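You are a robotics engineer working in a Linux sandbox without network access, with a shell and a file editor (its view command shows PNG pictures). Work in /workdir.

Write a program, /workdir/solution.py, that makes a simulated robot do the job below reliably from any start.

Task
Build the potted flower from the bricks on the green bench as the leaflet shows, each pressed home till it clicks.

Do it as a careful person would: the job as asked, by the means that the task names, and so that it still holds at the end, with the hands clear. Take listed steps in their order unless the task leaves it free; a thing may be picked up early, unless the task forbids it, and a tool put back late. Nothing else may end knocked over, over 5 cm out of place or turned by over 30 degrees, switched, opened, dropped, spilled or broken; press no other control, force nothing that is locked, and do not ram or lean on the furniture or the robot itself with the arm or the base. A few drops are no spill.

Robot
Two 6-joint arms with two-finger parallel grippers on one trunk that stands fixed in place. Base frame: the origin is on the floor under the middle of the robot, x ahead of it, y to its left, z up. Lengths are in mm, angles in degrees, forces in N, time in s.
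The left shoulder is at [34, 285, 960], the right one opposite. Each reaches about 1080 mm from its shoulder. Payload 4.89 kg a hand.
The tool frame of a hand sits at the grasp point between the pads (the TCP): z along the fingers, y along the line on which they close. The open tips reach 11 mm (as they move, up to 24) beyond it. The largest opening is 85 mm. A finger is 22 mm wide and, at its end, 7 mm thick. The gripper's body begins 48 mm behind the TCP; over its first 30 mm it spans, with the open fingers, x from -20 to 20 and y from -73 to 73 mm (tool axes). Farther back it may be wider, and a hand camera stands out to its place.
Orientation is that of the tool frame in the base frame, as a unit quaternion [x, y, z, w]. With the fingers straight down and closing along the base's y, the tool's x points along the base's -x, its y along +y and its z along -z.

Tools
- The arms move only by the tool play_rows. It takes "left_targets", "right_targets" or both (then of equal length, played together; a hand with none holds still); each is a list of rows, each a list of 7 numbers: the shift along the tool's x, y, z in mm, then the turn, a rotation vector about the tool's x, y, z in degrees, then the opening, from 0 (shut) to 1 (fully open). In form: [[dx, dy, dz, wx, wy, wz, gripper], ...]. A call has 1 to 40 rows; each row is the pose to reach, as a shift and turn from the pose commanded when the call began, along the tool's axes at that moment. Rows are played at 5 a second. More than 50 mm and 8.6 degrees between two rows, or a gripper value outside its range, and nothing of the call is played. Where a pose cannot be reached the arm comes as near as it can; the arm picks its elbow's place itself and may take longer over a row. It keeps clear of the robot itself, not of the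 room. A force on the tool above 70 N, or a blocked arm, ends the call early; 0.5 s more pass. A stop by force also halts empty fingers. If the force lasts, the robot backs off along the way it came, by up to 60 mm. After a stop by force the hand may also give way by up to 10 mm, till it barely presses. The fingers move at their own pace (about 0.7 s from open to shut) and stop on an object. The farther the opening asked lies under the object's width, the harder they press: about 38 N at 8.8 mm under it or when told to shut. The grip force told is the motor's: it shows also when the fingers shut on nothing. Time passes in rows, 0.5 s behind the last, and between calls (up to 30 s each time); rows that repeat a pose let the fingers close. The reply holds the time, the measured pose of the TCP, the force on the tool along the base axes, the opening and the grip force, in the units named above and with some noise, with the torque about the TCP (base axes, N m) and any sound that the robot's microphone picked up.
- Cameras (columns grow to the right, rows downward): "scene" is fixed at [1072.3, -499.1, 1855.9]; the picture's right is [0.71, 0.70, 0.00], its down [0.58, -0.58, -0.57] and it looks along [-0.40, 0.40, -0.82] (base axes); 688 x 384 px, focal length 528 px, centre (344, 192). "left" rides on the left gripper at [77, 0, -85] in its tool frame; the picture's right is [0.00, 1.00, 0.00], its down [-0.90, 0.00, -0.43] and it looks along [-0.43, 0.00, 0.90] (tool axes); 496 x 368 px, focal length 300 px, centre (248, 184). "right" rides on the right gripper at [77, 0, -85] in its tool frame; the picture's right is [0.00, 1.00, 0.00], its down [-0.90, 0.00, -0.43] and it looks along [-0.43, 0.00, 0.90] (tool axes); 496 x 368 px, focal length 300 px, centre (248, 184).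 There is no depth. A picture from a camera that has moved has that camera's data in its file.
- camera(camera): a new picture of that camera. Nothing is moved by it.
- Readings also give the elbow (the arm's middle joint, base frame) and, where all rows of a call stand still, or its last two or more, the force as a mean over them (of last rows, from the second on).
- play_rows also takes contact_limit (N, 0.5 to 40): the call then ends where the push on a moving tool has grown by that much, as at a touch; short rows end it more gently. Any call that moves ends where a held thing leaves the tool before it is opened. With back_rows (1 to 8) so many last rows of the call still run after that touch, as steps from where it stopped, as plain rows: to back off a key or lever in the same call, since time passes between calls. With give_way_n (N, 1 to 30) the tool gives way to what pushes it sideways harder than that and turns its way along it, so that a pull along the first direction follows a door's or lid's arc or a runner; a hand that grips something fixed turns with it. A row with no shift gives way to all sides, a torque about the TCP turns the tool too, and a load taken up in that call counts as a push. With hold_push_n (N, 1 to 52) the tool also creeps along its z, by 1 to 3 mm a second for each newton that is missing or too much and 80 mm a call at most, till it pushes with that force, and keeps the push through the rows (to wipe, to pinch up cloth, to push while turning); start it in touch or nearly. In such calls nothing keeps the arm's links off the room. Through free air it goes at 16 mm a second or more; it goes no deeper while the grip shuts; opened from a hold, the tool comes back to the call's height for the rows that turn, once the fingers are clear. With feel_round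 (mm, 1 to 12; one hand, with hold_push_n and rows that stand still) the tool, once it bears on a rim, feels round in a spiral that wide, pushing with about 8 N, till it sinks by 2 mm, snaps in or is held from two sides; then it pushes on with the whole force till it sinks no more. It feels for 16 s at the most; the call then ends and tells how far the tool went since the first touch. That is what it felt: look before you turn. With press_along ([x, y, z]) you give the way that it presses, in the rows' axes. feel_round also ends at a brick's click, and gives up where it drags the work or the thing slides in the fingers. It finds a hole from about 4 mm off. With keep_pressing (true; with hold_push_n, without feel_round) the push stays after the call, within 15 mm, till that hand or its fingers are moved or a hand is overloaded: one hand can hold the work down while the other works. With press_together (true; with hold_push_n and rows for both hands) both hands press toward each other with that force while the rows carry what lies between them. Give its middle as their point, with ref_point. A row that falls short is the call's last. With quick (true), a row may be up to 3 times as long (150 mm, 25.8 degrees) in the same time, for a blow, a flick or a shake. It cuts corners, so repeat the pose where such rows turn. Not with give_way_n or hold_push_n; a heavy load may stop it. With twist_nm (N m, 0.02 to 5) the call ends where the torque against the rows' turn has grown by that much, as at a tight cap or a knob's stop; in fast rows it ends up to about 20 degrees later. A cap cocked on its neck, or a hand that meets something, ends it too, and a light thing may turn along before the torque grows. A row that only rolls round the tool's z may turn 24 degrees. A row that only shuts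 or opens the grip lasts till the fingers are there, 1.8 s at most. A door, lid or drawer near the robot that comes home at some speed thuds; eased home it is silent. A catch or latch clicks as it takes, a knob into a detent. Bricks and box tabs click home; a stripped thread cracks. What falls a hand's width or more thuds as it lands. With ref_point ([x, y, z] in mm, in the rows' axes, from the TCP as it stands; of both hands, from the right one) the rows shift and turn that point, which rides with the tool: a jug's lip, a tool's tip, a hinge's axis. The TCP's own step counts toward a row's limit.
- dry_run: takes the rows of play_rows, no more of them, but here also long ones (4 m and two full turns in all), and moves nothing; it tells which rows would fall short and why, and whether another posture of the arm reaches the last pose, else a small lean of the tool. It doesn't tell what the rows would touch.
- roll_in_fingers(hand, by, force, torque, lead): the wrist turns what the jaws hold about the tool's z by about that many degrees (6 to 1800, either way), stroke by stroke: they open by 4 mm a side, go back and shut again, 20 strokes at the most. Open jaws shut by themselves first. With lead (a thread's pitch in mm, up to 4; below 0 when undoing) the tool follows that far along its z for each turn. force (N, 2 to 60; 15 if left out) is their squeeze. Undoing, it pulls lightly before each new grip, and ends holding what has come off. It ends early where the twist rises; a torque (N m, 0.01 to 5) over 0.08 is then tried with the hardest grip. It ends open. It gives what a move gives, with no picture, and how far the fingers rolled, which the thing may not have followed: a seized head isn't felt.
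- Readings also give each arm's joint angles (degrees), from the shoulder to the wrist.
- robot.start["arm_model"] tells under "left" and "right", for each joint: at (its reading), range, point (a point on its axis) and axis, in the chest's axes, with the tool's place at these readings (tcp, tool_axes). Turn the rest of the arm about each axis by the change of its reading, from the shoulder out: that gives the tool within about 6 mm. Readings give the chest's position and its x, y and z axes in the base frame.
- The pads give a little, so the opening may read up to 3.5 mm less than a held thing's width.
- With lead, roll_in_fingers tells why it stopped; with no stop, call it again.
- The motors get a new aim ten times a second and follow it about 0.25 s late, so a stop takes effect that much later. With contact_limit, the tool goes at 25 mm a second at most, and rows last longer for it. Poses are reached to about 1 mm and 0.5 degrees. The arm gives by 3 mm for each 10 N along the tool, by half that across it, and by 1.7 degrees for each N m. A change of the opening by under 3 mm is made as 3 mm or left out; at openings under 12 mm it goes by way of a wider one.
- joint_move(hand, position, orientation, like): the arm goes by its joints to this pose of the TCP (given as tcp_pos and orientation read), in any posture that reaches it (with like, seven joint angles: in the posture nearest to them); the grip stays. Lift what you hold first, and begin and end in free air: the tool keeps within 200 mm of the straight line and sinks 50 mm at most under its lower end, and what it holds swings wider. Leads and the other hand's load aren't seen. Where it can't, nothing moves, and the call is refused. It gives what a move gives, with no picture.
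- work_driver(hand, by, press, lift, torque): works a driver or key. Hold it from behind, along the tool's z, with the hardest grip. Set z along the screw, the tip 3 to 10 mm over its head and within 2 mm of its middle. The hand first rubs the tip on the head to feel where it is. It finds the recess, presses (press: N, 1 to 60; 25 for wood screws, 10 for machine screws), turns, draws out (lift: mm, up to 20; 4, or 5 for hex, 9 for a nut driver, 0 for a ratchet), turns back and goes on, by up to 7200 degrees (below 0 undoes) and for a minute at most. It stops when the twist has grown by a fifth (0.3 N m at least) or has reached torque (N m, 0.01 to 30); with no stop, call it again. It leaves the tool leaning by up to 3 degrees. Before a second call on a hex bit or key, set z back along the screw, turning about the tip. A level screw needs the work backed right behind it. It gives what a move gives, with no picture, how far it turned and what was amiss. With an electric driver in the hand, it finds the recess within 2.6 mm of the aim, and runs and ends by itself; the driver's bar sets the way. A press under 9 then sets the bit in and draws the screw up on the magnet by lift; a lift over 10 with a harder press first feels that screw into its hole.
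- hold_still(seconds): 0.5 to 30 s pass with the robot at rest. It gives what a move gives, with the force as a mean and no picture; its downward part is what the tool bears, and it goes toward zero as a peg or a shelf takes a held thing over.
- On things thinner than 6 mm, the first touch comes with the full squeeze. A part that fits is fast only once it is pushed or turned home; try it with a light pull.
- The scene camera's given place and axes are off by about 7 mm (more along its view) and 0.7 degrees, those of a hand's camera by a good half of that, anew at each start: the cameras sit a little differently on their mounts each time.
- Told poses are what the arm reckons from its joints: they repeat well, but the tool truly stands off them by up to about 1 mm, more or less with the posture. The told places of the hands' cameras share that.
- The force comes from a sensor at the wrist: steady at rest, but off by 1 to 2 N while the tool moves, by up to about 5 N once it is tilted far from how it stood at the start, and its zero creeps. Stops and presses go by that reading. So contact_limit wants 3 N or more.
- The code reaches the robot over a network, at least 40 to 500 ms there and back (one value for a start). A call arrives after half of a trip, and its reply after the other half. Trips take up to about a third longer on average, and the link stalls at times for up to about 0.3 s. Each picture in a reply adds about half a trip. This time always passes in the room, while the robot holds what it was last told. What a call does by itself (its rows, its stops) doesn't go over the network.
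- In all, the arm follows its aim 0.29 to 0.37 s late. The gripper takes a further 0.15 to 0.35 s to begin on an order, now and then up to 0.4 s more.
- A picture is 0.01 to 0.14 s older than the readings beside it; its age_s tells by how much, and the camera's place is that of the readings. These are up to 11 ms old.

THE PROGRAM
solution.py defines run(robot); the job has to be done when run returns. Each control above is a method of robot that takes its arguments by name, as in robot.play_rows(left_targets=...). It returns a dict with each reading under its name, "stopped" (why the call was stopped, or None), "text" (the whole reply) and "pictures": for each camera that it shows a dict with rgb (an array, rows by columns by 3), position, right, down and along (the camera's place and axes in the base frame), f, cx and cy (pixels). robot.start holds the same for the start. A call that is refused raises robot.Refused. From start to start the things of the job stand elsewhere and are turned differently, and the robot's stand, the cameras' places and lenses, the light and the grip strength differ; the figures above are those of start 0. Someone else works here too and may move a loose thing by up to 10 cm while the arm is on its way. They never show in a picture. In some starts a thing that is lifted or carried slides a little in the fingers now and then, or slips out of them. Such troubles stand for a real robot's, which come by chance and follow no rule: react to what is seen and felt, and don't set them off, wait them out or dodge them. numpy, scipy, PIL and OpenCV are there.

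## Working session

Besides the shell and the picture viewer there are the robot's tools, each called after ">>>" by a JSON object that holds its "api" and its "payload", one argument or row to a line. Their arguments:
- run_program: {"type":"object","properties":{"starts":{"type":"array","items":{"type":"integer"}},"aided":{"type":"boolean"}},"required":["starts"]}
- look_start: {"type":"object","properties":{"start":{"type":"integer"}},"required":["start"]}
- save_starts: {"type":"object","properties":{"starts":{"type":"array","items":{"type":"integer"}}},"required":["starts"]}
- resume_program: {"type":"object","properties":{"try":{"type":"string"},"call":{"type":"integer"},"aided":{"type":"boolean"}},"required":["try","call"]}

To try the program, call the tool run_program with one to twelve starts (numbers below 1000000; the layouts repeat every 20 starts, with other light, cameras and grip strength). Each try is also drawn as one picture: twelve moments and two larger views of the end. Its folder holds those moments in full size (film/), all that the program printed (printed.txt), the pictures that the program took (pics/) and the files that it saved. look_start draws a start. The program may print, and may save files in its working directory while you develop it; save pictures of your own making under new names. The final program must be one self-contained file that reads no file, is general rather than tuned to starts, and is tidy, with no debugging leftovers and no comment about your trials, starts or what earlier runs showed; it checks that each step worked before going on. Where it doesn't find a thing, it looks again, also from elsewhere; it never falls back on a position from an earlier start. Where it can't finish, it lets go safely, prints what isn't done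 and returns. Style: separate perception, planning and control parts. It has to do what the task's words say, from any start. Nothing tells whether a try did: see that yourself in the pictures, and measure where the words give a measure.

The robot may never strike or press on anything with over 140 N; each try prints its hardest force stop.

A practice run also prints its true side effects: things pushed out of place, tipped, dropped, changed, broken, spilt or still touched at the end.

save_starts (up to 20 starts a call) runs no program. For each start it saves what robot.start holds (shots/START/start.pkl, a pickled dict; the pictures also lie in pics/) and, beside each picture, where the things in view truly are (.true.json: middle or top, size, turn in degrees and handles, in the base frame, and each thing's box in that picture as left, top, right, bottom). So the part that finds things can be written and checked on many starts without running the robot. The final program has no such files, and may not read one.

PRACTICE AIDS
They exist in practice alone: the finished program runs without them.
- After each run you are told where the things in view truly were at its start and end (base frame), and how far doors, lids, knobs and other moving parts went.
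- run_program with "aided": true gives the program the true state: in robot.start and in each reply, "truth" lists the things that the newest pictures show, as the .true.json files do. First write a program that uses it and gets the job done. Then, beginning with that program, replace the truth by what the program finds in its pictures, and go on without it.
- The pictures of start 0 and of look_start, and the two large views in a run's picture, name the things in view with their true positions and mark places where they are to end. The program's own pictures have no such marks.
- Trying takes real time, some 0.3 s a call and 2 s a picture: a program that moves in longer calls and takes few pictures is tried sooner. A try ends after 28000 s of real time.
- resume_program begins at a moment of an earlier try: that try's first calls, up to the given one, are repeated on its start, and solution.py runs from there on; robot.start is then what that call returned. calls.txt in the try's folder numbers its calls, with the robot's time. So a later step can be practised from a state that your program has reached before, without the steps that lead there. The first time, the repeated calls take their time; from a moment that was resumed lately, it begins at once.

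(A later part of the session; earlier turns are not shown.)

```bash
cd /workdir; cat src/e_job.py
```

```text
# ======================================================================================================
# The job
# ======================================================================================================

HOVER, TEST_LIFT = STUD_HEIGHT + 1.6, 15.0
NUDGES = [(0, 0), (0, 0), (0.9, 0), (-0.9, 0), (0, 0.9), (0, -0.9)]
MOST_LOOKS, MOST_TROUBLES, MOST_ROUNDS = 12, 10, 30


class Job:
    def __init__(self, robot):
        self.robot = robot
        self.top = Worktop()
        self.hands = {side: Hand(robot, side) for side in ARM_FOOT}
        self.hand = self.hands[BUILDER]
        self.held, self.held_width, self.held_is_seen = None, 0.0, False
        self.early_pictures = []
        self.failed_grasps, self.left_alone = [], []
        self.search_is_due = False

    # Moving and looking

    @property
    def room(self):
        return Room(self.top, self.hand.side)

    def route(self, goal, opening=None):
        return self.room.route(self.hand.pose, goal, max(self.hand.opening, opening or 0), self.held)

    def travel(self, goal, opening=None):
        way = self.route(goal, opening)
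        if way is None:
            raise Trouble("there is no clear way to the next place")
        self.hand.follow(way, opening)

    def switch_to(self, side):
        if side != self.hand.side:
            self.travel(PARKING[self.hand.side])
            self.hand = self.hands[side]

    def look(self):
        view, in_hand = self.hand.view(), []
        if self.held:
            found = held_pose(view, self.held)
            self.held_is_seen = found is not None
            self.held = Part(self.held.kind, found) if self.held_is_seen else self.held
            in_hand = moved([self.held], view.tool)
        self.top.take_in(view, in_hand)
        if self.early_pictures is not None:
            self.early_pictures.append((view.picture, view.opening))
        return view

    def look_from(self, tools):
        """Looks from the first of these poses that the builder can go to with room to spare; None if there is none."""
        self.switch_to(BUILDER)
        opening = None if self.held else FULL_OPENING
        for tool in tools[self.room.gap(tools, FULL_OPENING, self.held) > 15][:15]:
            way = self.route(tool, opening)
            if way:
                self.hand.follow(way, opening)
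                return self.look()
        return None

    def overview(self):
        return View(self.robot.camera(camera="scene")["pictures"]["scene"])

    def examine(self, clue):
        """Looks closely, and from several sides if need be, at something that may be a missing part."""
        top, spot, eyes, outlines = self.top, clue.spot, [], []
        while len(eyes) < 4 and len(outlines) < 3:
            view = self.look_from(close_ups(spot, self.hand.pose, eyes))
            if view is None or clue.colour not in [kind.colour for kind in top.missing()]:
                return
            eyes.append(view.camera[:3, 3])
            outline = top.outline_near(view, clue.colour, spot)
            if outline:
                outlines.append(outline)
                spot = meeting_point(outlines, top.spot_behind(view, outline.middle))
            elif not outlines:
                return
        if len(outlines) > 1:
            top.add_stray(outlines, clue.colour, spot)

    def search(self, is_found, lowest=0.0, clues_after=MOST_LOOKS):
        """Looks from one place after another till the test holds; tells whether it came to hold."""
        top, visited, examined = self.top, [], []
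        for count in range(MOST_LOOKS):
            if is_found():
                return True
            wanted = [kind.colour for kind in top.missing()]
            clues = [clue for clue in top.clues if clue.colour in wanted and not any(
                clue.colour == old.colour and np.linalg.norm(clue.spot - old.spot) < 40 for old in examined)]
            if clues and count >= clues_after:
                examined.append(clues[-1])
                top.clues = [clue for clue in top.clues if clue is not clues[-1]]
                self.examine(clues[-1])
                continue
            if len(visited) in (4, 8) and not self.held:
                self.switch_to(BUILDER)
                self.travel(PARKING[BUILDER])
                top.take_overview(self.overview())
            view = self.look_from(vantages(top, self.hand.pose, visited, lowest))
            if view is None:
                break
            visited.append(view.tool)
        return is_found()

    # Getting ready

    def prepare(self):
        top = self.top
        for hand in self.hands.values():
            hand.rise(max(0.0, top.height + ABOVE_LEAFLET + 90 - hand.height))
            hand.follow(glide(hand.side, hand.pose, PARKING[hand.side]), FULL_OPENING)
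        overview = self.overview()
        top.note_bench(overview)
        if not self.search(lambda: self.place_leaflet(overview, 0.5 if len(self.early_pictures) < 4 else 0.25),
                           ABOVE_LEAFLET):
            print("The leaflet is nowhere in sight.")
        top.take_overview(overview)
        if not any(self.attempt(self.calibrate_camera) for _ in range(4)):
            raise Trouble("the base plate could not be seen well enough")
        top.loose, top.clues, top.looked[:] = [], [], 0
        for view in self.early_views():
            top.take_in(view)
        self.attempt(lambda: self.search(lambda: not top.missing(), clues_after=3))
        if self.place_leaflet(overview, 0.25):
            if max(leaflet_share(view, top.leaflet) for view in self.early_views()) > 0.15:
                top.leaflet_margin = np.array([20.0, 7.0, 10.0])
        self.early_pictures = None
        orient_base(top)

    def early_views(self):
        return (View(picture, self.hand.camera_fix, opening) for picture, opening in self.early_pictures)

    def place_leaflet(self, overview, least_share):
        leaflet, share = find_leaflet([overview, *self.early_views()], self.top.height)
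        if share > least_share:
            self.top.leaflet = leaflet
        return share > least_share

    def calibrate_camera(self):
        """Feels the bench's height, and learns from close views of the base plate how the camera sits."""
        top, hand, views = self.top, self.hand, []
        if self.search(lambda: top.base is not None):
            for tool in calibration_poses(top):
                if self.route(tool, FULL_OPENING):
                    self.travel(tool, FULL_OPENING)
                    views.append(self.look())
            self.feel_bench()
            hand.camera_fix = calibrate(views, top.base)
        if hand.camera_fix is None:
            top.base, top.looked[:] = None, 0
            raise Trouble("the base plate does not show clearly")

    def feel_bench(self):
        top, hand = self.top, self.hand
        for spot in free_spots(top, 50, top.base[:3, 3])[:200]:
            tool = tool_pose(spot + (0, 0, tip_reach(0)), facing_yaw(BUILDER, spot))
            above = shifted(tool, (0, 0, LOOK_HEIGHT))
            if self.room.gap_from_above([tool], 0)[0] > 15 and self.route(above):
                self.travel(above, 0)
                if not hand.feel(shifted(tool, (0, 0, -LIFT))):
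                    raise Trouble("the fingers did not meet the bench")
                top.set_height(hand.height - tip_reach(hand.opening))
                hand.rise(LOOK_HEIGHT)
                return
        raise Trouble("there is no bare spot to feel the bench on")

    # Taking parts and setting them down

    def pick(self, planned):
        """Takes a part, after a last look at it from close by."""
        self.switch_to(planned.side)
        top, hand, kind = self.top, self.hand, planned.part.kind
        self.failed_grasps.append(planned.tool)
        self.travel(shifted(planned.tool, (0, 0, LOOK_HEIGHT)), planned.opening)
        view = self.look()
        grasp = regrasp(top, planned)
        if grasp is None:
            top.doubt(planned.part)
            raise Trouble(f"the {kind} is not as it was")
        top.loose.remove(grasp.part)
        top.add_clue(kind.colour, grasp.part.middle)
        self.lower_fingers(grasp, hand.as_seen_in(view, grasp.tool))
        hand.set_fingers(0)
        if not grasp.width - 4 < hand.opening < grasp.breadth + 3:
            hand.set_fingers(grasp.opening)
            raise Trouble(f"the fingers did not close on the {kind}")
        self.held, self.held_width = as_held(grasp), max(grasp.width, hand.opening)
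        self.failed_grasps.pop()
        top.clues.pop()
        hand.rise(LIFT)

    def lower_fingers(self, grasp, tool):
        """Brings the open fingers down beside a part; for a low grip they feel for the bench."""
        hand = self.hand
        hand.move(shifted(tool, (0, 0, 24)), within=0.8)
        if fingertip_height(grasp.tool, grasp.width) < self.top.height + 2:
            lengthening = (tip_reach(grasp.width) - tip_reach(hand.opening)) * -tool[2, 2]
            expected = tool[2, 3] - lengthening - (fingertip_height(grasp.tool, grasp.width) - self.top.height)
            if not hand.feel(shifted(tool, (0, 0, -7 - lengthening))) or abs(hand.height - expected) > 3.5:
                raise Trouble(f"the fingers did not reach the bench beside the {grasp.part.kind}")
            hand.move(shifted(tool, (0, 0, hand.height - expected)), within=0.4)
        elif hand.feel(tool):
            raise Trouble(f"a finger met something on the way down to the {grasp.part.kind}")

    def check_hold(self):
        if self.hand.opening < self.held_width - 7:
            raise Trouble(f"the {self.held.kind} is no longer in the fingers")

    def let_go(self):
        self.hand.set_fingers(self.held_width + OPENING_SPARE)
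        self.held = None

    def find_landing(self):
        """The nearest place to set the held part down, with its studs as near to upright as the arm allows."""
        hand, held = self.hand, self.held
        for tilt, _ in [*righting_tilts(held), (0, 0)]:
            for tool in islice(landings(self.top, hand.side, held, self.held_width, hand.pose, tilt), 30):
                if self.route(shifted(tool, (0, 0, LIFT))):
                    return tool
        raise Trouble(f"there is no place to put the {held.kind} down")

    def set_down(self, tool):
        """Sets the held part down on the bench with the tool about at this pose, or elsewhere if it is not free."""
        top, hand = self.top, self.hand
        for is_last in (False, False, True):
            spot = np.append(carry(tool, self.held.middle)[:2], top.height)
            self.travel(shifted(tool, (0, 0, LIFT)))
            self.look()
            tool = landing(self.held, self.held_width, spot, *yaw_and_tilt(tool))
            if is_last or self.room.gap_from_above([tool], self.held_width + OPENING_SPARE, self.held, 0)[0] > 1:
                hand.feel(shifted(tool, (0, 0, -8)))
                self.check_hold()
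                if is_last or hand.height < tool[2, 3] + 4.5:
                    break
                hand.rise(LIFT)
            top.cluttered |= cells_near(spot, 25)
            tool = self.find_landing()
        part = moved([self.held], hand.pose)[0]
        self.let_go()
        top.hint(part.middle, 80)
        top.add_clue(part.kind.colour, part.middle)
        self.search_is_due = True
        hand.rise(LOOK_HEIGHT)
        self.look()

    # Setting parts in

    def aim(self):
        """Brings the held part over its slot and looks; gives the tool's pose with the part pressed home."""
        top, hand = self.top, self.hand
        for _ in range(5):
            options = seatings(top, top.built, self.held, self.held_width)
            if not options:
                raise Trouble(f"the {self.held.kind} cannot be set in as it is held")
            turn, tool, _ = min(options, key=lambda option: awkwardness(*option[1:])
                                + turn_between(hand.pose, option[1]) / 150)
            self.travel(shifted(tool, (0, 0, LIFT)))
            view = self.look()
            if not self.held_is_seen or not is_held_square(self.held):
                raise Trouble(f"the {self.held.kind} has slid in the fingers")
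            if top.plant_is_fresh:
                seated = seat_pose(view, top, moved([self.held], view.tool)) @ turn @ inverse(self.held.pose)
                if distance(seated, tool) < 8 and turn_between(seated, tool) < 5:
                    return hand.as_seen_in(view, seated)
            elif not self.search(lambda: top.plant_is_fresh):
                break
        raise Trouble("the plant cannot be made out")

    def lower_onto_studs(self, seated):
        """Comes down beside any neighbour and closes up to it; tells whether the part then came to the studs."""
        hand, aside = self.hand, neighbour_clearance(self.top)
        hand.move(shifted(seated, aside + (0, 0, self.held.kind.top + 2 if aside.any() else HOVER + 8)))
        if hand.feel(shifted(seated, aside + (0, 0, HOVER))):
            return False
        hand.move(shifted(seated, (0, 0, HOVER)), within=0.25)
        return hand.feel(shifted(seated, (0, 0, -2)), 4)

    def press_with_fingertips(self, seated):
        """For a part that sticks or slides without a click: lets go of it, presses on its top and feels its height."""
        hand, kind = self.hand, self.held.kind
        on_top = shifted(seated, carry(seated @ self.held.pose, (0, 0, kind.top + tip_reach(0))) - seated[:3, 3])
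        self.let_go()
        hand.move(shifted(on_top, (0, 0, 14)))
        hand.set_fingers(0)
        if hand.feel(shifted(on_top, (0, 0, -2))):
            hand.press_home(on_top[2, 3], PUSHES[-1])
        print(f"   fingertips {hand.height - on_top[2, 3]:.1f}")  # DEBUG
        if abs(hand.height - on_top[2, 3]) > HOME_WITHIN:
            raise Trouble(f"the {kind} does not go home")

    def sticks_to_plant(self):
        """Raises the held part a little; if the plant comes along, sets both down again."""
        hand, pressed = self.hand, self.hand.pose
        hand.rise(TEST_LIFT)
        view = hand.view()
        sticks = plant_is_lifted(view, self.top, moved([self.held], view.tool), TEST_LIFT)
        if sticks:
            hand.feel(shifted(pressed, (0, 0, -2)))
        return sticks

    def press_in(self, seated):
        """One try at pressing the held part home and letting go of it; False if it is still held."""
        hand = self.hand
        hand.click_heights = []
        is_on_studs = self.lower_onto_studs(seated)
        first = hand.height - seated[2, 3]  # DEBUG
        self.check_hold()
        if not is_on_studs:
            print(f"   no studs {first:.1f}")  # DEBUG
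            return False
        bore_push = hand.press_home(seated[2, 3], firm_push(self.top.built))
        print(f"   first {first:.1f} end {hand.height - seated[2, 3]:.1f} {np.round(np.array(hand.click_heights) - seated[2, 3], 1)}")  # DEBUG
        if hand.has_clicked_at(seated[2, 3]) and bore_push:
            self.let_go()
        elif not bore_push or self.sticks_to_plant():
            self.press_with_fingertips(seated)
        return self.held is None

    def set_in(self):
        """Presses the held part home in the next slot."""
        top, hand, kind = self.top, self.hand, self.held.kind
        for nudge in NUDGES:
            seated = self.aim() @ pose((*nudge, 0))
            if self.press_in(seated):
                break
            hand.move(shifted(seated, (0, 0, LIFT)))
        else:
            raise Trouble(f"the {kind} does not find the studs")
        top.built += 1
        hand.move(shifted(seated, (0, 0, LOOK_HEIGHT)))
        self.confirm_last_part()
        print(f"Step {SLOTS[top.built - 1].step}: the {kind} is pressed home.")

    def confirm_last_part(self):
        """Looks whether the newest part sits in its slot; counts it out again if views of the plant all deny that."""
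        top, view, eyes, denials = self.top, self.look(), [], 0
        while view and len(eyes) < 3:
            match = judge(view, top.plant[-1:], top.plant[:-1])
            if top.plant_is_fresh and match.edges > 0.62 and match.colour > 0.45:
                return
            print("   unconfirmed", top.plant_is_fresh, np.round(match, 2))  # DEBUG
            denials += top.plant_is_fresh and match.edges < 0.5
            eyes.append(view.camera[:3, 3])
            view = len(eyes) < 3 and self.look_from(close_ups(top.plant[-1].middle, self.hand.pose, eyes))
        if denials > 1:
            top.hint(top.base[:3, 3], 130)
            top.built -= 1
            raise Trouble(f"the {SLOTS[top.built].kind} is not in its slot")

    # The order of work

    def transfer(self, parts):
        """Brings the first of these parts for which there is a way to where the builder can take it."""
        for part in parts:
            plan = plan_transfer(self.top, part, self.failed_grasps)
            if plan:
                print(f"Moving the {part.kind} to where it is easier to take.")
                print("  ", plan.grasp.side, tuple(plan.grasp.style), part.middle.round(), part.pose[:3, 2].round(2), plan.landing[:3, 3].round(), np.round(yaw_and_tilt(plan.landing)))  # DEBUG
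                self.pick(plan.grasp)
                self.set_down(plan.landing)
                self.left_alone = []
                return True
            self.left_alone.append(part.middle)
        return False

    def advance(self, may_tidy):
        """Does the next useful thing: looks for parts, brings an awkward one to hand, or sets one in."""
        top, kind = self.top, SLOTS[self.top.built].kind
        if self.search_is_due or not any(part.kind == kind for part in top.loose):
            self.search(lambda: not top.missing(), clues_after=0)
            self.search_is_due = False
        if may_tidy and self.transfer(part for part in top.loose if not is_handy(top, part, part) and not any(
                np.linalg.norm(part.middle - spot) < 10 for spot in self.left_alone)):
            return
        candidates = [part for part in top.loose if part.kind == kind]
        options = [(cost + discredit(grasp, self.failed_grasps), grasp) for part in candidates
                   for cost, grasp in direct_grasps(top, part, top.built, Room(top, BUILDER, part))]
        if options:
            self.pick(min(options, key=lambda option: option[0])[1])
            self.set_in()
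        elif not self.transfer(candidates + neighbours(top, candidates)):
            for part in candidates:
                top.doubt(part)
            top.looked *= 0.5
            raise Trouble(f"no {kind} can be taken")

    def recover(self):
        """Leaves the hand empty and in free air."""
        hand = self.hand
        hand.rest(1.0)
        if self.held and hand.opening < self.held_width - 7:
            print(f"The {self.held.kind} has slipped out of the fingers.")
            print("  ", hand.pose[:3, 3].round())  # DEBUG
            self.top.hint(hand.pose[:3, 3], 150)
            self.held = None
        if self.room.gap([hand.pose], hand.opening, self.held, 0)[0] < 20 or hand.height < self.top.height + 120:
            hand.rise(LIFT)
        if self.held:
            self.set_down(self.find_landing())

    def attempt(self, step):
        """Runs a step and tells whether it went without trouble; after trouble it clears up as far as it can."""
        for is_first, action in ((True, step), (False, self.recover), (False, self.recover), (False, self.recover)):
            try:
                action()
                return is_first
            except Trouble as trouble:
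                print(f"Trouble: {trouble}.")
                self.search_is_due = True
        if self.held:
            raise Trouble(f"the {self.held.kind} cannot be put down")
        return False

    def build(self):
        top = self.top
        self.prepare()
        while top.built < len(SLOTS):
            built, troubles = top.built, 0
            for count in range(MOST_ROUNDS):
                may_tidy = troubles < MOST_TROUBLES / 2 and count < MOST_ROUNDS / 2
                troubles += not self.attempt(lambda: self.advance(may_tidy))
                if top.built != built or troubles == MOST_TROUBLES:
                    break
            if top.built == built:
                raise Trouble(f"the {SLOTS[built].kind} of step {SLOTS[built].step} could not be set in")

    def withdraw(self):
        """Lets go of anything still held, as low as it will go, and takes the arm out of the way."""
        hand = self.hand
        if self.held:
            hand.feel(shifted(hand.pose, (0, 0, max(-115.0, self.top.height - hand.height))))
            self.let_go()
            hand.rise(LOOK_HEIGHT)
        self.travel(PARKING[hand.side])


def run(robot):
    job = Job(robot)
    try:
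        job.build()
        print("The potted flower is built.")
    except Trouble as trouble:
        left = ", ".join(f"{slot.kind} (step {slot.step})" for slot in SLOTS[job.top.built:])
        print(f"Not finished: {trouble}. Still to be set in: {left}.")
    try:
        job.withdraw()
    except Trouble as trouble:
        print(f"The arm could not be parked: {trouble}.")
```

```bash
cd /workdir; sed -n 88,185p src/c_plan.py
```

```text
        return [tool]
    above, (yaw, tilt) = np.append(tool[:2, 3], height), yaw_and_tilt(tool)
    inward = (ARM_FOOT[side] - above) * (1, 1, 0)
    return [tool_pose(above + pull * inward, yaw + turn, tilt)
            for pull, turn in ((0, 0), (0.1, 0), (0.25, 0), (0.05, -25), (0.05, 25))]


def swung_out(side, start, goal):
    """The pose half way between two, moved away from the arm's foot so that the way bends round it."""
    way = [start, *glide(side, start, goal)]
    middle = way[len(way) // 2]
    outward = (middle[:3, 3] - ARM_FOOT[side]) * (1, 1, 0)
    return shifted(middle, outward / np.linalg.norm(outward) * distance(start, goal) / 6)


class Room:
    """What an arm has to keep clear of: its stand, the bench, the leaflet, the plant and the loose parts but one."""

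    def __init__(self, top, side=BUILDER, without=None, built=None):
        plant = top.plant if built is None else assembly(top.base, built)
        self.side, self.bench = side, top.height
        self.boxes = stand_boxes(side) + top.fixtures + [part.box for part in plant + top.loose if part is not without]

    def gaps(self, tools, opening, held=None, roll_spare=ROLL_SPARE):
        """Per tool pose: the gap left by the fingers and what they hold, and that of the rest of the arm."""
        tools = np.asarray(tools)
        arm = arm_links(self.side, tools, roll_spare)
        fingers, body = hand_balls(round(opening))
        if held is not None:
            fingers = np.vstack([fingers, part_balls(held)])
        centres = np.concatenate([arm.centres, place_balls(tools, body)], 1)
        radii = np.concatenate([arm.radii, body[:, 3]])
        is_possible = arm.reached & ((centres[..., 2] - radii).min(1) > self.bench + BENCH_MARGIN)
        finger_gap = box_gaps(place_balls(tools, fingers), fingers[:, 3], self.boxes, AMPLE_GAP)
        return finger_gap, np.where(is_possible, box_gaps(centres, radii, self.boxes, AMPLE_GAP), -np.inf)

    def gap(self, tools, opening, held=None, roll_spare=ROLL_SPARE):
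        return np.minimum(*self.gaps(tools, opening, held, roll_spare))

    def gap_from_above(self, tools, opening, held=None, roll_spare=ROLL_SPARE):
        """Per tool pose: the least gap on the last stretch of the way down to it."""
        stack = np.concatenate([shifted(np.asarray(tools), (0, 0, height)) for height in (0, 20, LOOK_HEIGHT)])
        fingers, arm = self.gaps(stack, opening, held, roll_spare)
        return np.minimum(fingers, arm - ARM_MARGIN).reshape(3, -1).min(0)

    def route(self, start, goal, opening, held=None):
        """The lowest clear way from start to goal as a list of row poses, or None."""
        ends, known = self.gap([start, goal], opening, held, 0), {}

        def is_clear(*stops):
            for first, second in pairwise(stops):
                leg = first.tobytes() + second.tobytes()
                if leg not in known:
                    known[leg] = self.gap(glide(self.side, first, second, 15.0), opening, held, 0).min()
                if first is not second and known[leg] < min(margin, max(ends.min(), -AMPLE_GAP) - 0.5):
                    return False
            return True

        low, high = sorted([start[2, 3], goal[2, 3]])
        lowest = self.bench + ABOVE_LEAFLET if high > self.bench + 1.4 * ABOVE_LEAFLET else low
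        for margin, rise in product((TRAVEL_MARGIN, 1.0) if ends[1] >= 0 else (), ROUTE_RISES):
            ups = islice((up for up in overhead(self.side, start, lowest + rise) if is_clear(start, up)), 2)
            downs = islice((down for down in overhead(self.side, goal, lowest + rise) if is_clear(down, goal)), 2)
            for up, down in product(ups, downs):
                for stops in ((up, down), (up, swung_out(self.side, up, down), down)):
                    if is_clear(*stops):
                        legs = [leg for leg in pairwise((start, *stops, goal)) if leg[0] is not leg[1]]
                        return [tool for leg in legs for tool in glide(self.side, *leg)]
        return None


def facing_yaw(side, spots):
    """The tool's yaw that has the camera on the near side and the wrist in the middle of its range."""
    return heading(np.asarray(spots) - ARM_FOOT[side])


def effort(start, tools):
    """A rough measure of how long the way to each pose takes."""
    return np.linalg.norm(tools[:, :3, 3] - start[:3, 3], axis=1) / 2500 + (1 - tools[:, :3, 0] @ start[:3, 0]) / 8


def vantages(top, start, visited, lowest):
    """Poses of the builder's hand over the bench, best first by how much of interest its camera would newly see."""
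    places = top.cells[::5, ::5][(grown(top.bare, 5) | cells_near(np.array([550, -50]), 250))[::5, ::5]]
    places = np.vstack([places + (0, 0, max(height, lowest)) for height in (190, 280)])
    tools = np.vstack([tool_pose(places, facing_yaw(BUILDER, places) + yaw) for yaw in (-90, -30, 30, 90, 160)])
    tools = tools[arm_links(BUILDER, tools).reached]
    for earlier in visited:
        far = np.linalg.norm(tools[:, :3, 3] - earlier[:3, 3], axis=1) > 120
        tools = tools[far | (tools[:, :3, 0] @ earlier[:3, 0] < 0.7)]
    interest = top.interest.ravel()
    chosen = np.argsort(-interest)[:1500]
    points = np.float32(top.cells.reshape(-1, 3)[chosen])
    gains = np.concatenate([well_seen(np.float32(batch @ CAMERA_MOUNT), points) @ interest[chosen]
                            for batch in np.array_split(tools, 10)])
    return tools[np.argsort(-gains / (1 + effort(start, tools)))[:200]]
```

```bash
cd /workdir; cat src/b_see.py src/b_see2.py
```

```text
# ======================================================================================================
# Perception
# ======================================================================================================

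LABELS = {name: number for number, name in
          enumerate(("other", "bench", "grey", "white", "black", "red", "orange", "yellow", "green", "blue"))}
BENCH_COLOUR = np.float32([120, 150, 128])
PATTERN_TRUST, EDGE_ERROR = 0.5, 1.5
FINE_REACHES = (4, 3, 2, 1.5, 1.2, 1.2)
ON_BENCH, ANY_HEIGHT = (10, 10, 0.3, 0.05, 0.05, 10), (10, 10, 8, 0.5, 0.5, 10)


def sample(image, pixels):
    """The image, interpolated at an array (rows x columns x 2) of pixel places."""
    return cv2.remap(image, np.float32(pixels - 0.5), None, cv2.INTER_LINEAR, borderMode=cv2.BORDER_REPLICATE)


class View:
    """One picture with its camera. `fix` is how the camera truly sits against its told place, if that is known."""

    def __init__(self, picture, fix=None, opening=None):
        self.told = pose(picture["position"])
        self.told[:3, :3] = Rotation.from_matrix(np.c_[picture["right"], picture["down"], picture["along"]]).as_matrix()
        self.picture, self.opening = picture, opening
        self.fix, self.spread, self.doubt = (np.eye(4), ANY_HEIGHT, 6.0) if fix is None else (fix, ON_BENCH, 1.5)
        self.focal, self.centre = picture["f"], np.array([picture["cx"], picture["cy"]])
        self.rgb = np.float32(picture["rgb"])
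        self.size = np.array(self.rgb.shape[1::-1])

    @property
    def camera(self):
        return self.told @ self.fix

    @property
    def tool(self):
        return self.told @ inverse(CAMERA_MOUNT)

    def pinhole(self, local):
        return self.focal * local[..., :2] / np.maximum(local[..., 2:], 1.0) + self.centre

    def project(self, points):
        return self.pinhole(carry(inverse(self.camera), points))

    def scale_at(self, point):
        """Pixels for each millimetre."""
        return self.focal / max(carry(inverse(self.camera), point)[2], 1.0)

    def on_level(self, pixels, height):
        """Where the rays through these pixels meet a level plane."""
        flat = (np.asarray(pixels, float) - self.centre) / self.focal
        rays = np.concatenate([flat, np.ones_like(flat[..., :1])], -1) @ self.camera[:3, :3].T
        return self.camera[:3, 3] + rays * ((self.camera[2, 3] - height) / np.maximum(-rays[..., 2:], 1e-3))

    def look_up(self, image, pixels):
        at = np.clip(pixels, 0, self.size - 1).astype(np.int32)
        return image[at[..., 1], at[..., 0]]

    def cover(self, solids):
        """A mask of where convex solids show, each given by its corners."""
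        mask = np.zeros(self.rgb.shape[:2], np.uint8)
        for corners in solids:
            if carry(inverse(self.camera), corners)[:, 2].max() > 10:
                hull = cv2.convexHull(np.int32(np.clip(self.project(corners) - 0.5, -1e4, 1e4) * 8))
                cv2.fillConvexPoly(mask, hull, 1, shift=3)
        return mask > 0

    def silhouette(self, parts):
        return self.cover(carry(part.pose, solid) for part in parts for solid in solid_model(part.kind))

    @cached_property
    def open_field(self):
        """A mask of the pixels that are neither on the border nor behind the hand's own fingers."""
        mask = np.zeros(self.rgb.shape[:2], np.uint8)
        mask[3:-3, 3:-3] = 1
        if self.opening is not None:
            balls = np.vstack(hand_balls(round(self.opening)))
            local = carry(inverse(CAMERA_MOUNT @ self.fix), balls[:, :3])
            for middle, radius in zip(local, balls[:, 3]):
                if middle[2] > 2 * radius:
                    spot = tuple(int(value) for value in self.pinhole(middle))
                    cv2.circle(mask, spot, int(self.focal * (1.25 * radius + self.doubt) / middle[2]), 0, -1)
        return mask > 0

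    @cached_property
    def smooth(self):
        return cv2.GaussianBlur(self.rgb, (0, 0), 0.7)

    @cached_property
    def labels(self):
        """A colour name for each pixel, judged against the bench round it to cancel light and colour cast."""
        image = cv2.GaussianBlur(self.rgb, (0, 0), 1.0)
        hue, saturation, value = cv2.split(cv2.cvtColor(image / 255, cv2.COLOR_RGB2HSV))
        bench = (hue > 70) & (hue < 190) & (saturation > 0.08) & (saturation < 0.42) & (value > 0.2)
        usual = np.median(image[bench], 0) if bench.sum() > 500 else BENCH_COLOUR
        for _ in range(2):
            weighted = np.dstack([image, np.ones_like(hue)]) * bench[..., None]
            local = cv2.GaussianBlur(cv2.resize(weighted, None, fx=0.125, fy=0.125, interpolation=cv2.INTER_AREA),
                                     (0, 0), 4)
            local = cv2.resize((local[..., :3] + 0.02 * usual) / (local[..., 3:] + 0.02), tuple(self.size))
            hue, saturation, value = cv2.split(cv2.cvtColor(image / local * BENCH_COLOUR / 150, cv2.COLOR_RGB2HSV))
            bench = (hue > 95) & (hue < 175) & (saturation > 0.115) & (saturation < 0.36) & (value > 0.4)
        hue = (hue + 40) % 360 - 40
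        pale = saturation < 0.115
        tests = {"bench": bench,
                 "white": (saturation < 0.2) & (value > 1.15),
                 "black": ((saturation < 0.38) & (value < 0.45)) | (pale & (value < 0.7)),
                 "grey": pale,
                 "red": (hue < 11) & (saturation > 0.2),
                 "orange": (hue < 34) & (saturation > 0.25),
                 "yellow": (hue > 34) & (hue < 65) & (saturation > 0.3),
                 "green": (hue > 105) & (hue < 165) & (saturation > 0.36),
                 "blue": (hue > 200) & (hue < 255)}
        return np.select(list(tests.values()), [LABELS[name] for name in tests]).astype(np.uint8)

    def shows(self, *colours):
        return np.any([self.labels == LABELS[colour] for colour in colours], 0) & self.open_field

    @cached_property
    def slopes(self):
        return [cv2.Sobel(self.smooth, cv2.CV_32F, 1 - axis, axis, scale=0.125) for axis in (0, 1)]

    @cached_property
    def noise(self):
        """The colour slope (levels for each pixel) that grain alone makes."""
        return max(0.8, float(np.median(np.linalg.norm(self.slopes[0][::3, ::3], axis=2))))

    @cached_property
    def grain(self):
        """Edge directions as complex numbers of doubled angle: size 1 on a clear edge, 0 on plain ground."""
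        x, y = self.slopes
        xx, yy, xy = (cv2.GaussianBlur((a * b).sum(2), (0, 0), 0.8) for a, b in ((x, x), (y, y), (x, y)))
        return np.complex64((xx - yy + 2j * xy) / (xx + yy + (4 * self.noise) ** 2) * self.open_field)


@lru_cache(maxsize=None)
def solid_model(kind):
    """The corners of a part's body and of each of its studs."""
    angles = np.arange(8) * np.pi / 4
    stud = np.array([(STUD_RADII[0] * np.cos(a), STUD_RADII[0] * np.sin(a), z)
                     for a in angles for z in (kind.height, kind.top)])
    return [(CORNERS + (0, 0, 1)) * kind.size / 2] + [stud + (x, y, 0) for x, y in kind.studs]


def rim_points(kind, inset):
    """Points round the underside, so far in from its edge, each with the direction of that edge."""
    half, axes = kind.size / 2 - inset, np.eye(3)
    return np.array([(t * (half[along] - 2) * axes[along] + side * half[1 - along] * axes[1 - along], axes[along])
                     for along in (0, 1) for side in (-1, 1) for t in np.linspace(-1, 1, int(half[along] / 2))])


@lru_cache(maxsize=None)
def edge_model(kind):
    """Points on a part's edges, each as five rows: place, direction, the two faces' normals, the faces' widths.

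    The last number marks the fine pattern: the studs on top, the tubes and the rim underneath.
    """
    rows, size, axes = [], kind.size - (2 * BEVEL, 2 * BEVEL, 0), np.eye(3)
    for along, first, second in ((0, 1, 2), (1, 0, 2), (2, 0, 1)):
        for a, b in ((-1, -1), (-1, 1), (1, -1), (1, 1)):
            corner = (a * axes[first] + b * axes[second] + axes[2]) * size / 2
            for t in np.linspace(-1, 1, int(size[along] / 2.2)) * (size[along] / 2 - 1.5):
                rows.append((corner + t * axes[along], axes[along], a * axes[first], b * axes[second],
                             (size[second], size[first], 0)))
    for middles, radii, z, face in ((kind.studs, STUD_RADII, kind.top, axes[2]), (kind.tubes, TUBE_RADII, 0, -axes[2])):
        for x, y in middles:
            for step in range(20):
                radius, c, s = radii[step % 2], np.cos(step * np.pi / 10), np.sin(step * np.pi / 10)
                rows.append(((x + radius * c, y + radius * s, z), (-s, c, 0), face, face, (99, 99, 1)))
    rows += [(*row, -axes[2], -axes[2], (99, 99, 1)) for row in rim_points(kind, WALL)]
    return np.array(rows, float)


def hidden_by(part, eye, points):
    """Which of the points the part's body or studs hide from the eye."""
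    to_part = inverse(part.pose)
    start = carry(to_part, points)
    way = carry(to_part, eye) - start
    way[np.abs(way) < 1e-9] = 1e-9
    half = part.kind.size / 2 - (BEVEL, BEVEL, 0) - 0.05
    low, high = ((0, 0, part.kind.height / 2) + np.array([-half, half])[:, None] - start) / way
    enter, leave = np.minimum(low, high).max(1), np.maximum(low, high).min(1)
    hidden = (enter < leave) & (leave > 0)
    if part.kind.studded:
        for level in part.kind.height + STUD_HEIGHT * np.array([0.0, 0.33, 0.66, 0.98]):
            t = (level - start[:, 2]) / way[:, 2]
            spot = start[:, :2] + t[:, None] * way[:, :2]
            hidden |= ((t > -1e-6) & (np.abs(spot) < half[:2]).all(1)
                       & (np.linalg.norm(spot % PITCH - PITCH / 2, axis=1) < STUD_RADII[0] + 0.3))
    return hidden


def unhidden(view, points, parts):
    eye = view.camera[:3, 3]
    seen = np.ones(len(points), bool)
    for part in parts:
        seen[seen] = ~hidden_by(part, eye, points[seen])
    return seen


def visible_edges(view, parts, others=()):
    """The edge points of the parts that face the camera unhidden: places, directions, whether in the pattern."""
    eye, found = view.camera[:3, 3], []
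    for part in parts:
        model = edge_model(part.kind)
        sight = carry(inverse(part.pose), eye) - model[:, 0]
        facing = np.einsum("nkj,nj->nk", model[:, 2:4], sight) / np.sum(sight ** 2, 1, keepdims=True)
        breadth = facing * model[:, 4, :2] * view.focal
        model = model[(breadth.max(1) > 0) & ((breadth.min(1) <= 0) | (breadth.min(1) > 3))]
        found.append(np.c_[carry(part.pose, model[:, 0]), model[:, 1] @ part.pose[:3, :3].T, model[:, 4, 2]])
    found = np.vstack(found)
    found = found[unhidden(view, found[:, :3], [*parts, *others])]
    return found[:, :3], found[:, 3:6], found[:, 6] > 0


def visible_faces(view, parts, others=()):
    """Points spread over the parts' unhidden faces, with the colour label that each should show."""
    eye, points, labels = view.camera[:3, 3], [], []
    for part in parts:
        half = part.kind.size / 2
        ticks = [np.linspace(-1, 1, max(1, round(h / 4))) * (h - 4) if h > 5 else np.zeros(1) for h in half]
        for axis in range(3):
            side = np.sign((carry(inverse(part.pose), eye) - (0, 0, half[2]))[axis])
            if axis == 2 or half[2] > 5:
                grid = np.meshgrid(*[[side * half[i]] if i == axis else ticks[i] for i in range(3)])
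                face = np.stack(grid, -1).reshape(-1, 3) + (0, 0, half[2] + 0.1 * (axis == 2))
                face = rim_points(part.kind, WALL / 2)[:, 0] if axis == 2 and side < 0 else face
                points.append(carry(part.pose, face))
                labels.append(np.full(len(face), LABELS[part.kind.colour]))
    points, labels = np.vstack(points), np.concatenate(labels)
    seen = unhidden(view, points, [*parts, *others])
    return points[seen], labels[seen]


def image_normals(view, points, directions):
    pixels = view.project(points)
    along = view.project(points + 0.1 * directions) - pixels
    along /= np.maximum(np.linalg.norm(along, axis=1, keepdims=True), 1e-9)
    return pixels, along[:, ::-1] * (1, -1)


def nearest_edges(view, pixels, normals, reach):
    """Along each normal: the offset of the most likely picture edge, and how clear it is (0 to 1)."""
    steps = np.arange(-np.ceil(reach + 1), np.ceil(reach + 1) + 0.1, 0.5)
    line = pixels[:, None] + steps[None, :, None] * normals[:, None]
    along = (normals[:, ::-1] * (1, -1))[:, None]
    profile = sum(sample(view.smooth, line + aside * along) for aside in (-0.8, 0, 0.8)) / 3
    slope = np.linalg.norm(profile[:, 2:] - profile[:, :-2], axis=2)
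    before, at, after = slope[:, :-2], slope[:, 1:-1], slope[:, 2:]
    peak = (at >= before) & (at > after)
    offsets = steps[2:-2] + 0.25 * (before - after) / np.minimum(before - 2 * at + after, -1e-6)
    merit = peak * np.sqrt(at) * np.exp(-np.minimum((offsets / reach) ** 2, 50))
    best = (np.arange(len(pixels)), merit.argmax(1))
    clear = at[best] ** 2 / (at[best] ** 2 + (5 * view.noise) ** 2)
    return np.where(peak[best], offsets[best], 0), clear * peak[best]


def align(sights, spread, reaches=FINE_REACHES):
    """Finds the numbers that lay model edges on picture edges.

    `sights(numbers)` lists (view, camera pose, parts, the pose to carry them by, things in front of them);
    `spread` is how far each number is expected to stray from zero.
    """
    spread, numbers = np.array(spread, float), np.zeros(len(spread))
    for reach in reaches:
        matches = []
        for view, camera, parts, frame, others in sights(numbers):
            undo = view.camera @ inverse(camera) @ frame
            points, directions, fine = visible_edges(view, [Part(p.kind, undo @ p.pose) for p in parts], others)
            pixels, normals = image_normals(view, points, directions)
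            keep = view.look_up(view.open_field, pixels) & (~fine | (reach <= 4))
            if keep.sum() < 12:
                return None
            pixels, normals = pixels[keep], normals[keep]
            offsets, clear = nearest_edges(view, pixels, normals, reach)
            matches.append((carry(inverse(undo), points[keep]), normals, np.sum(pixels * normals, 1) + offsets,
                            clear * np.where(fine[keep], PATTERN_TRUST, 1.0)))

        def misses(trial):
            return np.concatenate([np.sum(view.pinhole(carry(inverse(camera) @ frame, points)) * normals, 1) - aim
                                   for (view, camera, _, frame, _), (points, normals, aim, _)
                                   in zip(sights(trial), matches)])

        trust, miss = np.concatenate([match[3] for match in matches]), misses(numbers)
        slopes = np.stack([misses(numbers + 0.01 * unit) - miss for unit in np.eye(len(spread))], 1) / 0.01
        step = np.zeros(len(spread))
        for _ in range(4):
            weights = trust / (1 + ((miss + slopes @ step) / (0.4 * reach)) ** 2) ** 2 / EDGE_ERROR ** 2
            step = -np.linalg.solve(slopes.T @ (weights[:, None] * slopes) + np.diag(spread ** -2.0),
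                                    slopes.T @ (weights * miss) + numbers / spread ** 2)
        numbers = numbers + step
    return numbers


def settle(views, parts, frame, spread, others=(), pivot=None, reaches=FINE_REACHES):
    """Refines the pose of a rigid group; it may shift along and turn about the pivot's axes within `spread`."""
    pivot = pose(frame[:3, 3]) if pivot is None else pivot
    rest = inverse(pivot) @ frame

    def placed(numbers):
        return pivot @ pose(numbers[:3], numbers[3:]) @ rest

    numbers = align(lambda trial: [(view, view.camera, parts, placed(trial), others) for view in views],
                    spread, reaches)
    return frame if numbers is None else placed(numbers)


Match = namedtuple("Match", "edges colour seen pattern")


def judge(view, parts, others=()):
    """How well the picture bears the parts out: the share of edges, of colour, and of the parts that is in view."""
    points, directions, fine = visible_edges(view, parts, others)
    pixels, normals = image_normals(view, points, directions)
    keep = view.look_up(view.open_field, pixels)
    faces, labels = visible_faces(view, parts, others)
    spots = view.project(faces)
    shown = view.look_up(view.open_field, spots)
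    if keep.sum() < 12 or not shown.any():
        return Match(0.0, 0.0, 0.0, 0.0)
    offsets, clear = nearest_edges(view, pixels[keep], normals[keep], 2.0)
    agree = (view.look_up(view.grain, pixels[keep]) * np.conj(normals[keep] @ (1, 1j)) ** 2).real > 0
    support = np.sqrt(clear) * agree * (np.abs(offsets) < 1.2)
    edges = np.mean([support[group].mean() for group in (fine[keep], ~fine[keep]) if group.sum() > 5])
    colour = np.mean(view.look_up(view.labels, spots[shown]) == labels[shown])
    return Match(edges, colour, keep.mean(), support[fine[keep]].sum() / max(fine[keep].sum(), 1))


def judge_loose(view, part, others):
    """The same for one loose part. A tile has no studs to go by, so its top must not show the underside's pattern."""
    match = judge(view, [part], others)
    if not part.kind.studded and not match.pattern:
        turned_over = Part(part.kind, part.pose @ pose((0, 0, part.kind.height), (180, 0, 0)))
        if judge(view, [turned_over], others).pattern > 0.5:
            return match._replace(edges=0.0)
    return match


def thinned(array, count):
    return array[np.linspace(0, len(array) - 1, min(len(array), count)).astype(int)]


def sweep(view, parts, frames, shifts, others=()):
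    """Tries each pose at each shift in the picture; gives the one that fits best, shifted level."""
    best_score, best = -1.0, frames[0]
    for frame in frames:
        placed = moved(parts, frame)
        points, directions, fine = visible_edges(view, placed, others)
        faces, labels = visible_faces(view, placed, others)
        if len(points) < 12 or not len(faces):
            continue
        spots = view.project(thinned(faces, 30))
        score = 0.5 * (view.look_up(view.labels, spots + shifts[:, None]) == thinned(labels, 30)).mean(1)
        likely = np.argsort(-score, kind="stable")[:500]
        score = score[likely]
        for group, share in ((fine, 0.4), (~fine, 0.6 if fine.any() else 1.0)):
            if group.any():
                pixels, normals = image_normals(view, thinned(points[group], 70), thinned(directions[group], 70))
                grain = view.look_up(view.grain, pixels + shifts[likely, None])
                score += share * (grain @ np.complex64(np.conj(normals @ (1, 1j)) ** 2)).real / len(pixels)
        if score.max() > best_score:
            middle = points.mean(0)
            way = view.on_level(view.project(middle) + shifts[likely[score.argmax()]], middle[2]) - middle
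            best_score, best = score.max(), shifted(frame, way)
    return best


def shift_grid(radius, step):
    ticks = np.arange(-int(radius / step), int(radius / step) + 1) * step
    grid = np.stack(np.meshgrid(ticks, ticks), -1).reshape(-1, 2)
    return np.float32(grid[np.linalg.norm(grid, axis=1) <= radius + 1e-6])


def turned(frame, angles):
    """The pose turned about the upright through its own origin, once for each angle."""
    return [level_pose(*frame[:3, 3], angle) @ pose(-frame[:3, 3]) @ frame for angle in angles]


def find_near(view, parts, frame, radius, angles, others=(), spread=ON_BENCH):
    """The pose of a rigid group that lies within the radius of a guess, turned by one of the angles."""
    scale = view.scale_at(frame[:3, 3])
    step = max(1.5, 1.2 * scale)
    frame = sweep(view, parts, turned(frame, angles), shift_grid(radius * scale, step), others)
    frame = sweep(view, parts, turned(frame, (-4, -2, 0, 2, 4)), shift_grid(3 * step, step / 2), others)
    loose_height = spread[2] > 2
    return settle([view], parts, frame, spread, others, reaches=(7, 5, 5) * loose_height + FINE_REACHES)


@lru_cache(maxsize=None)
def leaflet_probes():
    """Points in the leaflet's frame, with what each earns if it shows paper and if it shows bench."""
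    half, lean = LEAFLET_WIDTH / 2, pose(turn=(-LEAFLET_LEAN, 0, 0))
    across, up = np.linspace(25 - half, half - 25, 12), np.linspace(25, LEAFLET_HEIGHT - 25, 7)
    rows = [(*carry(lean, (x, 0, z)), 0.5, -0.5) for x in across[::2] for z in up[1::2]]
    for gap in (4, 10, 22):
        rows += [(*carry(lean, (x, 0, gap)), 1, -1) for x in across]
        rows += [(x, -gap, 0, -1, 1) for x in across]
        for side in (-1, 1):
            rows += [(*carry(lean, (side * (half - gap), 0, z)), 1, -1) for z in up]
            rows += [(*carry(lean, (side * (half + gap), 0, z)), -0.5, 0.3) for z in up]
    return np.array(rows, np.float32)


def leaflet_scores(view, trials, bench):
    """How well each trial (x, y, yaw of the leaflet's lower edge) parts paper from bench, up to 1."""
    probes = leaflet_probes()
    foot, turn = trials[:, :2] @ (1, 1j), np.exp(1j * np.radians(trials[:, 2]))
    flat = foot[:, None] + turn[:, None] * (probes[:, :2] @ (1, 1j))
    pixels = view.project(np.stack([flat.real, flat.imag, np.broadcast_to(probes[:, 2] + bench, flat.shape)], -1))
    earned = (view.look_up(view.shows("white", "grey"), pixels) @ probes[:, 3]
              + view.look_up(view.shows("bench"), pixels) @ probes[:, 4])
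    eye = (view.camera[:2, 3] @ (1, 1j) - foot) / turn
    height, lean = view.camera[2, 3] - bench, np.radians(LEAFLET_LEAN)
    facing = (height * np.sin(lean) - eye.imag * np.cos(lean)) / np.hypot(np.abs(eye), height)
    return earned * np.clip(facing / 0.35, 0, 1) / np.maximum(probes[:, 3:].max(1), 0).sum()


def leaflet_share(view, leaflet):
    return leaflet_scores(view, np.array([[*leaflet[:2, 3], heading(leaflet[:3, 0])]]), leaflet[2, 3])[0]


def find_leaflet(views, bench):
    """The leaflet's pose and the largest share of its outline that one view bears out."""
    def scores(trials):
        return sum(leaflet_scores(view, trials, bench) * (0.5 if view.opening is None else 1) for view in views)

    seeds = []
    for view in views:
        border = grown(opened(view.shows("white", "grey"), 3), 5) & view.shows("bench")
        seeds.append(view.on_level(np.argwhere(border)[:, ::-1], bench)[:, :2])
    seeds = np.unique(np.round(np.vstack(seeds) / 20), axis=0) * 20
    seeds = seeds[np.linalg.norm(seeds, axis=1) < 1500]
    if not len(seeds):
        return None, 0.0
    batches = [np.c_[seeds, np.full(len(seeds), yaw)] for yaw in range(0, 360, 6)]
    best = np.vstack(batches)[np.concatenate([scores(batch) for batch in batches]).argmax()]
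    for shift, turn in ((12, 2.0), (5, 1.0), (2, 0.4)):
        ticks = np.arange(-4, 5)
        trials = best + np.stack(np.meshgrid(ticks * shift, ticks * shift, ticks * turn), -1).reshape(-1, 3)
        best = trials[scores(trials).argmax()]
    leaflet = level_pose(*best[:2], bench, best[2])
    return leaflet, max(leaflet_share(view, leaflet) for view in views)
```

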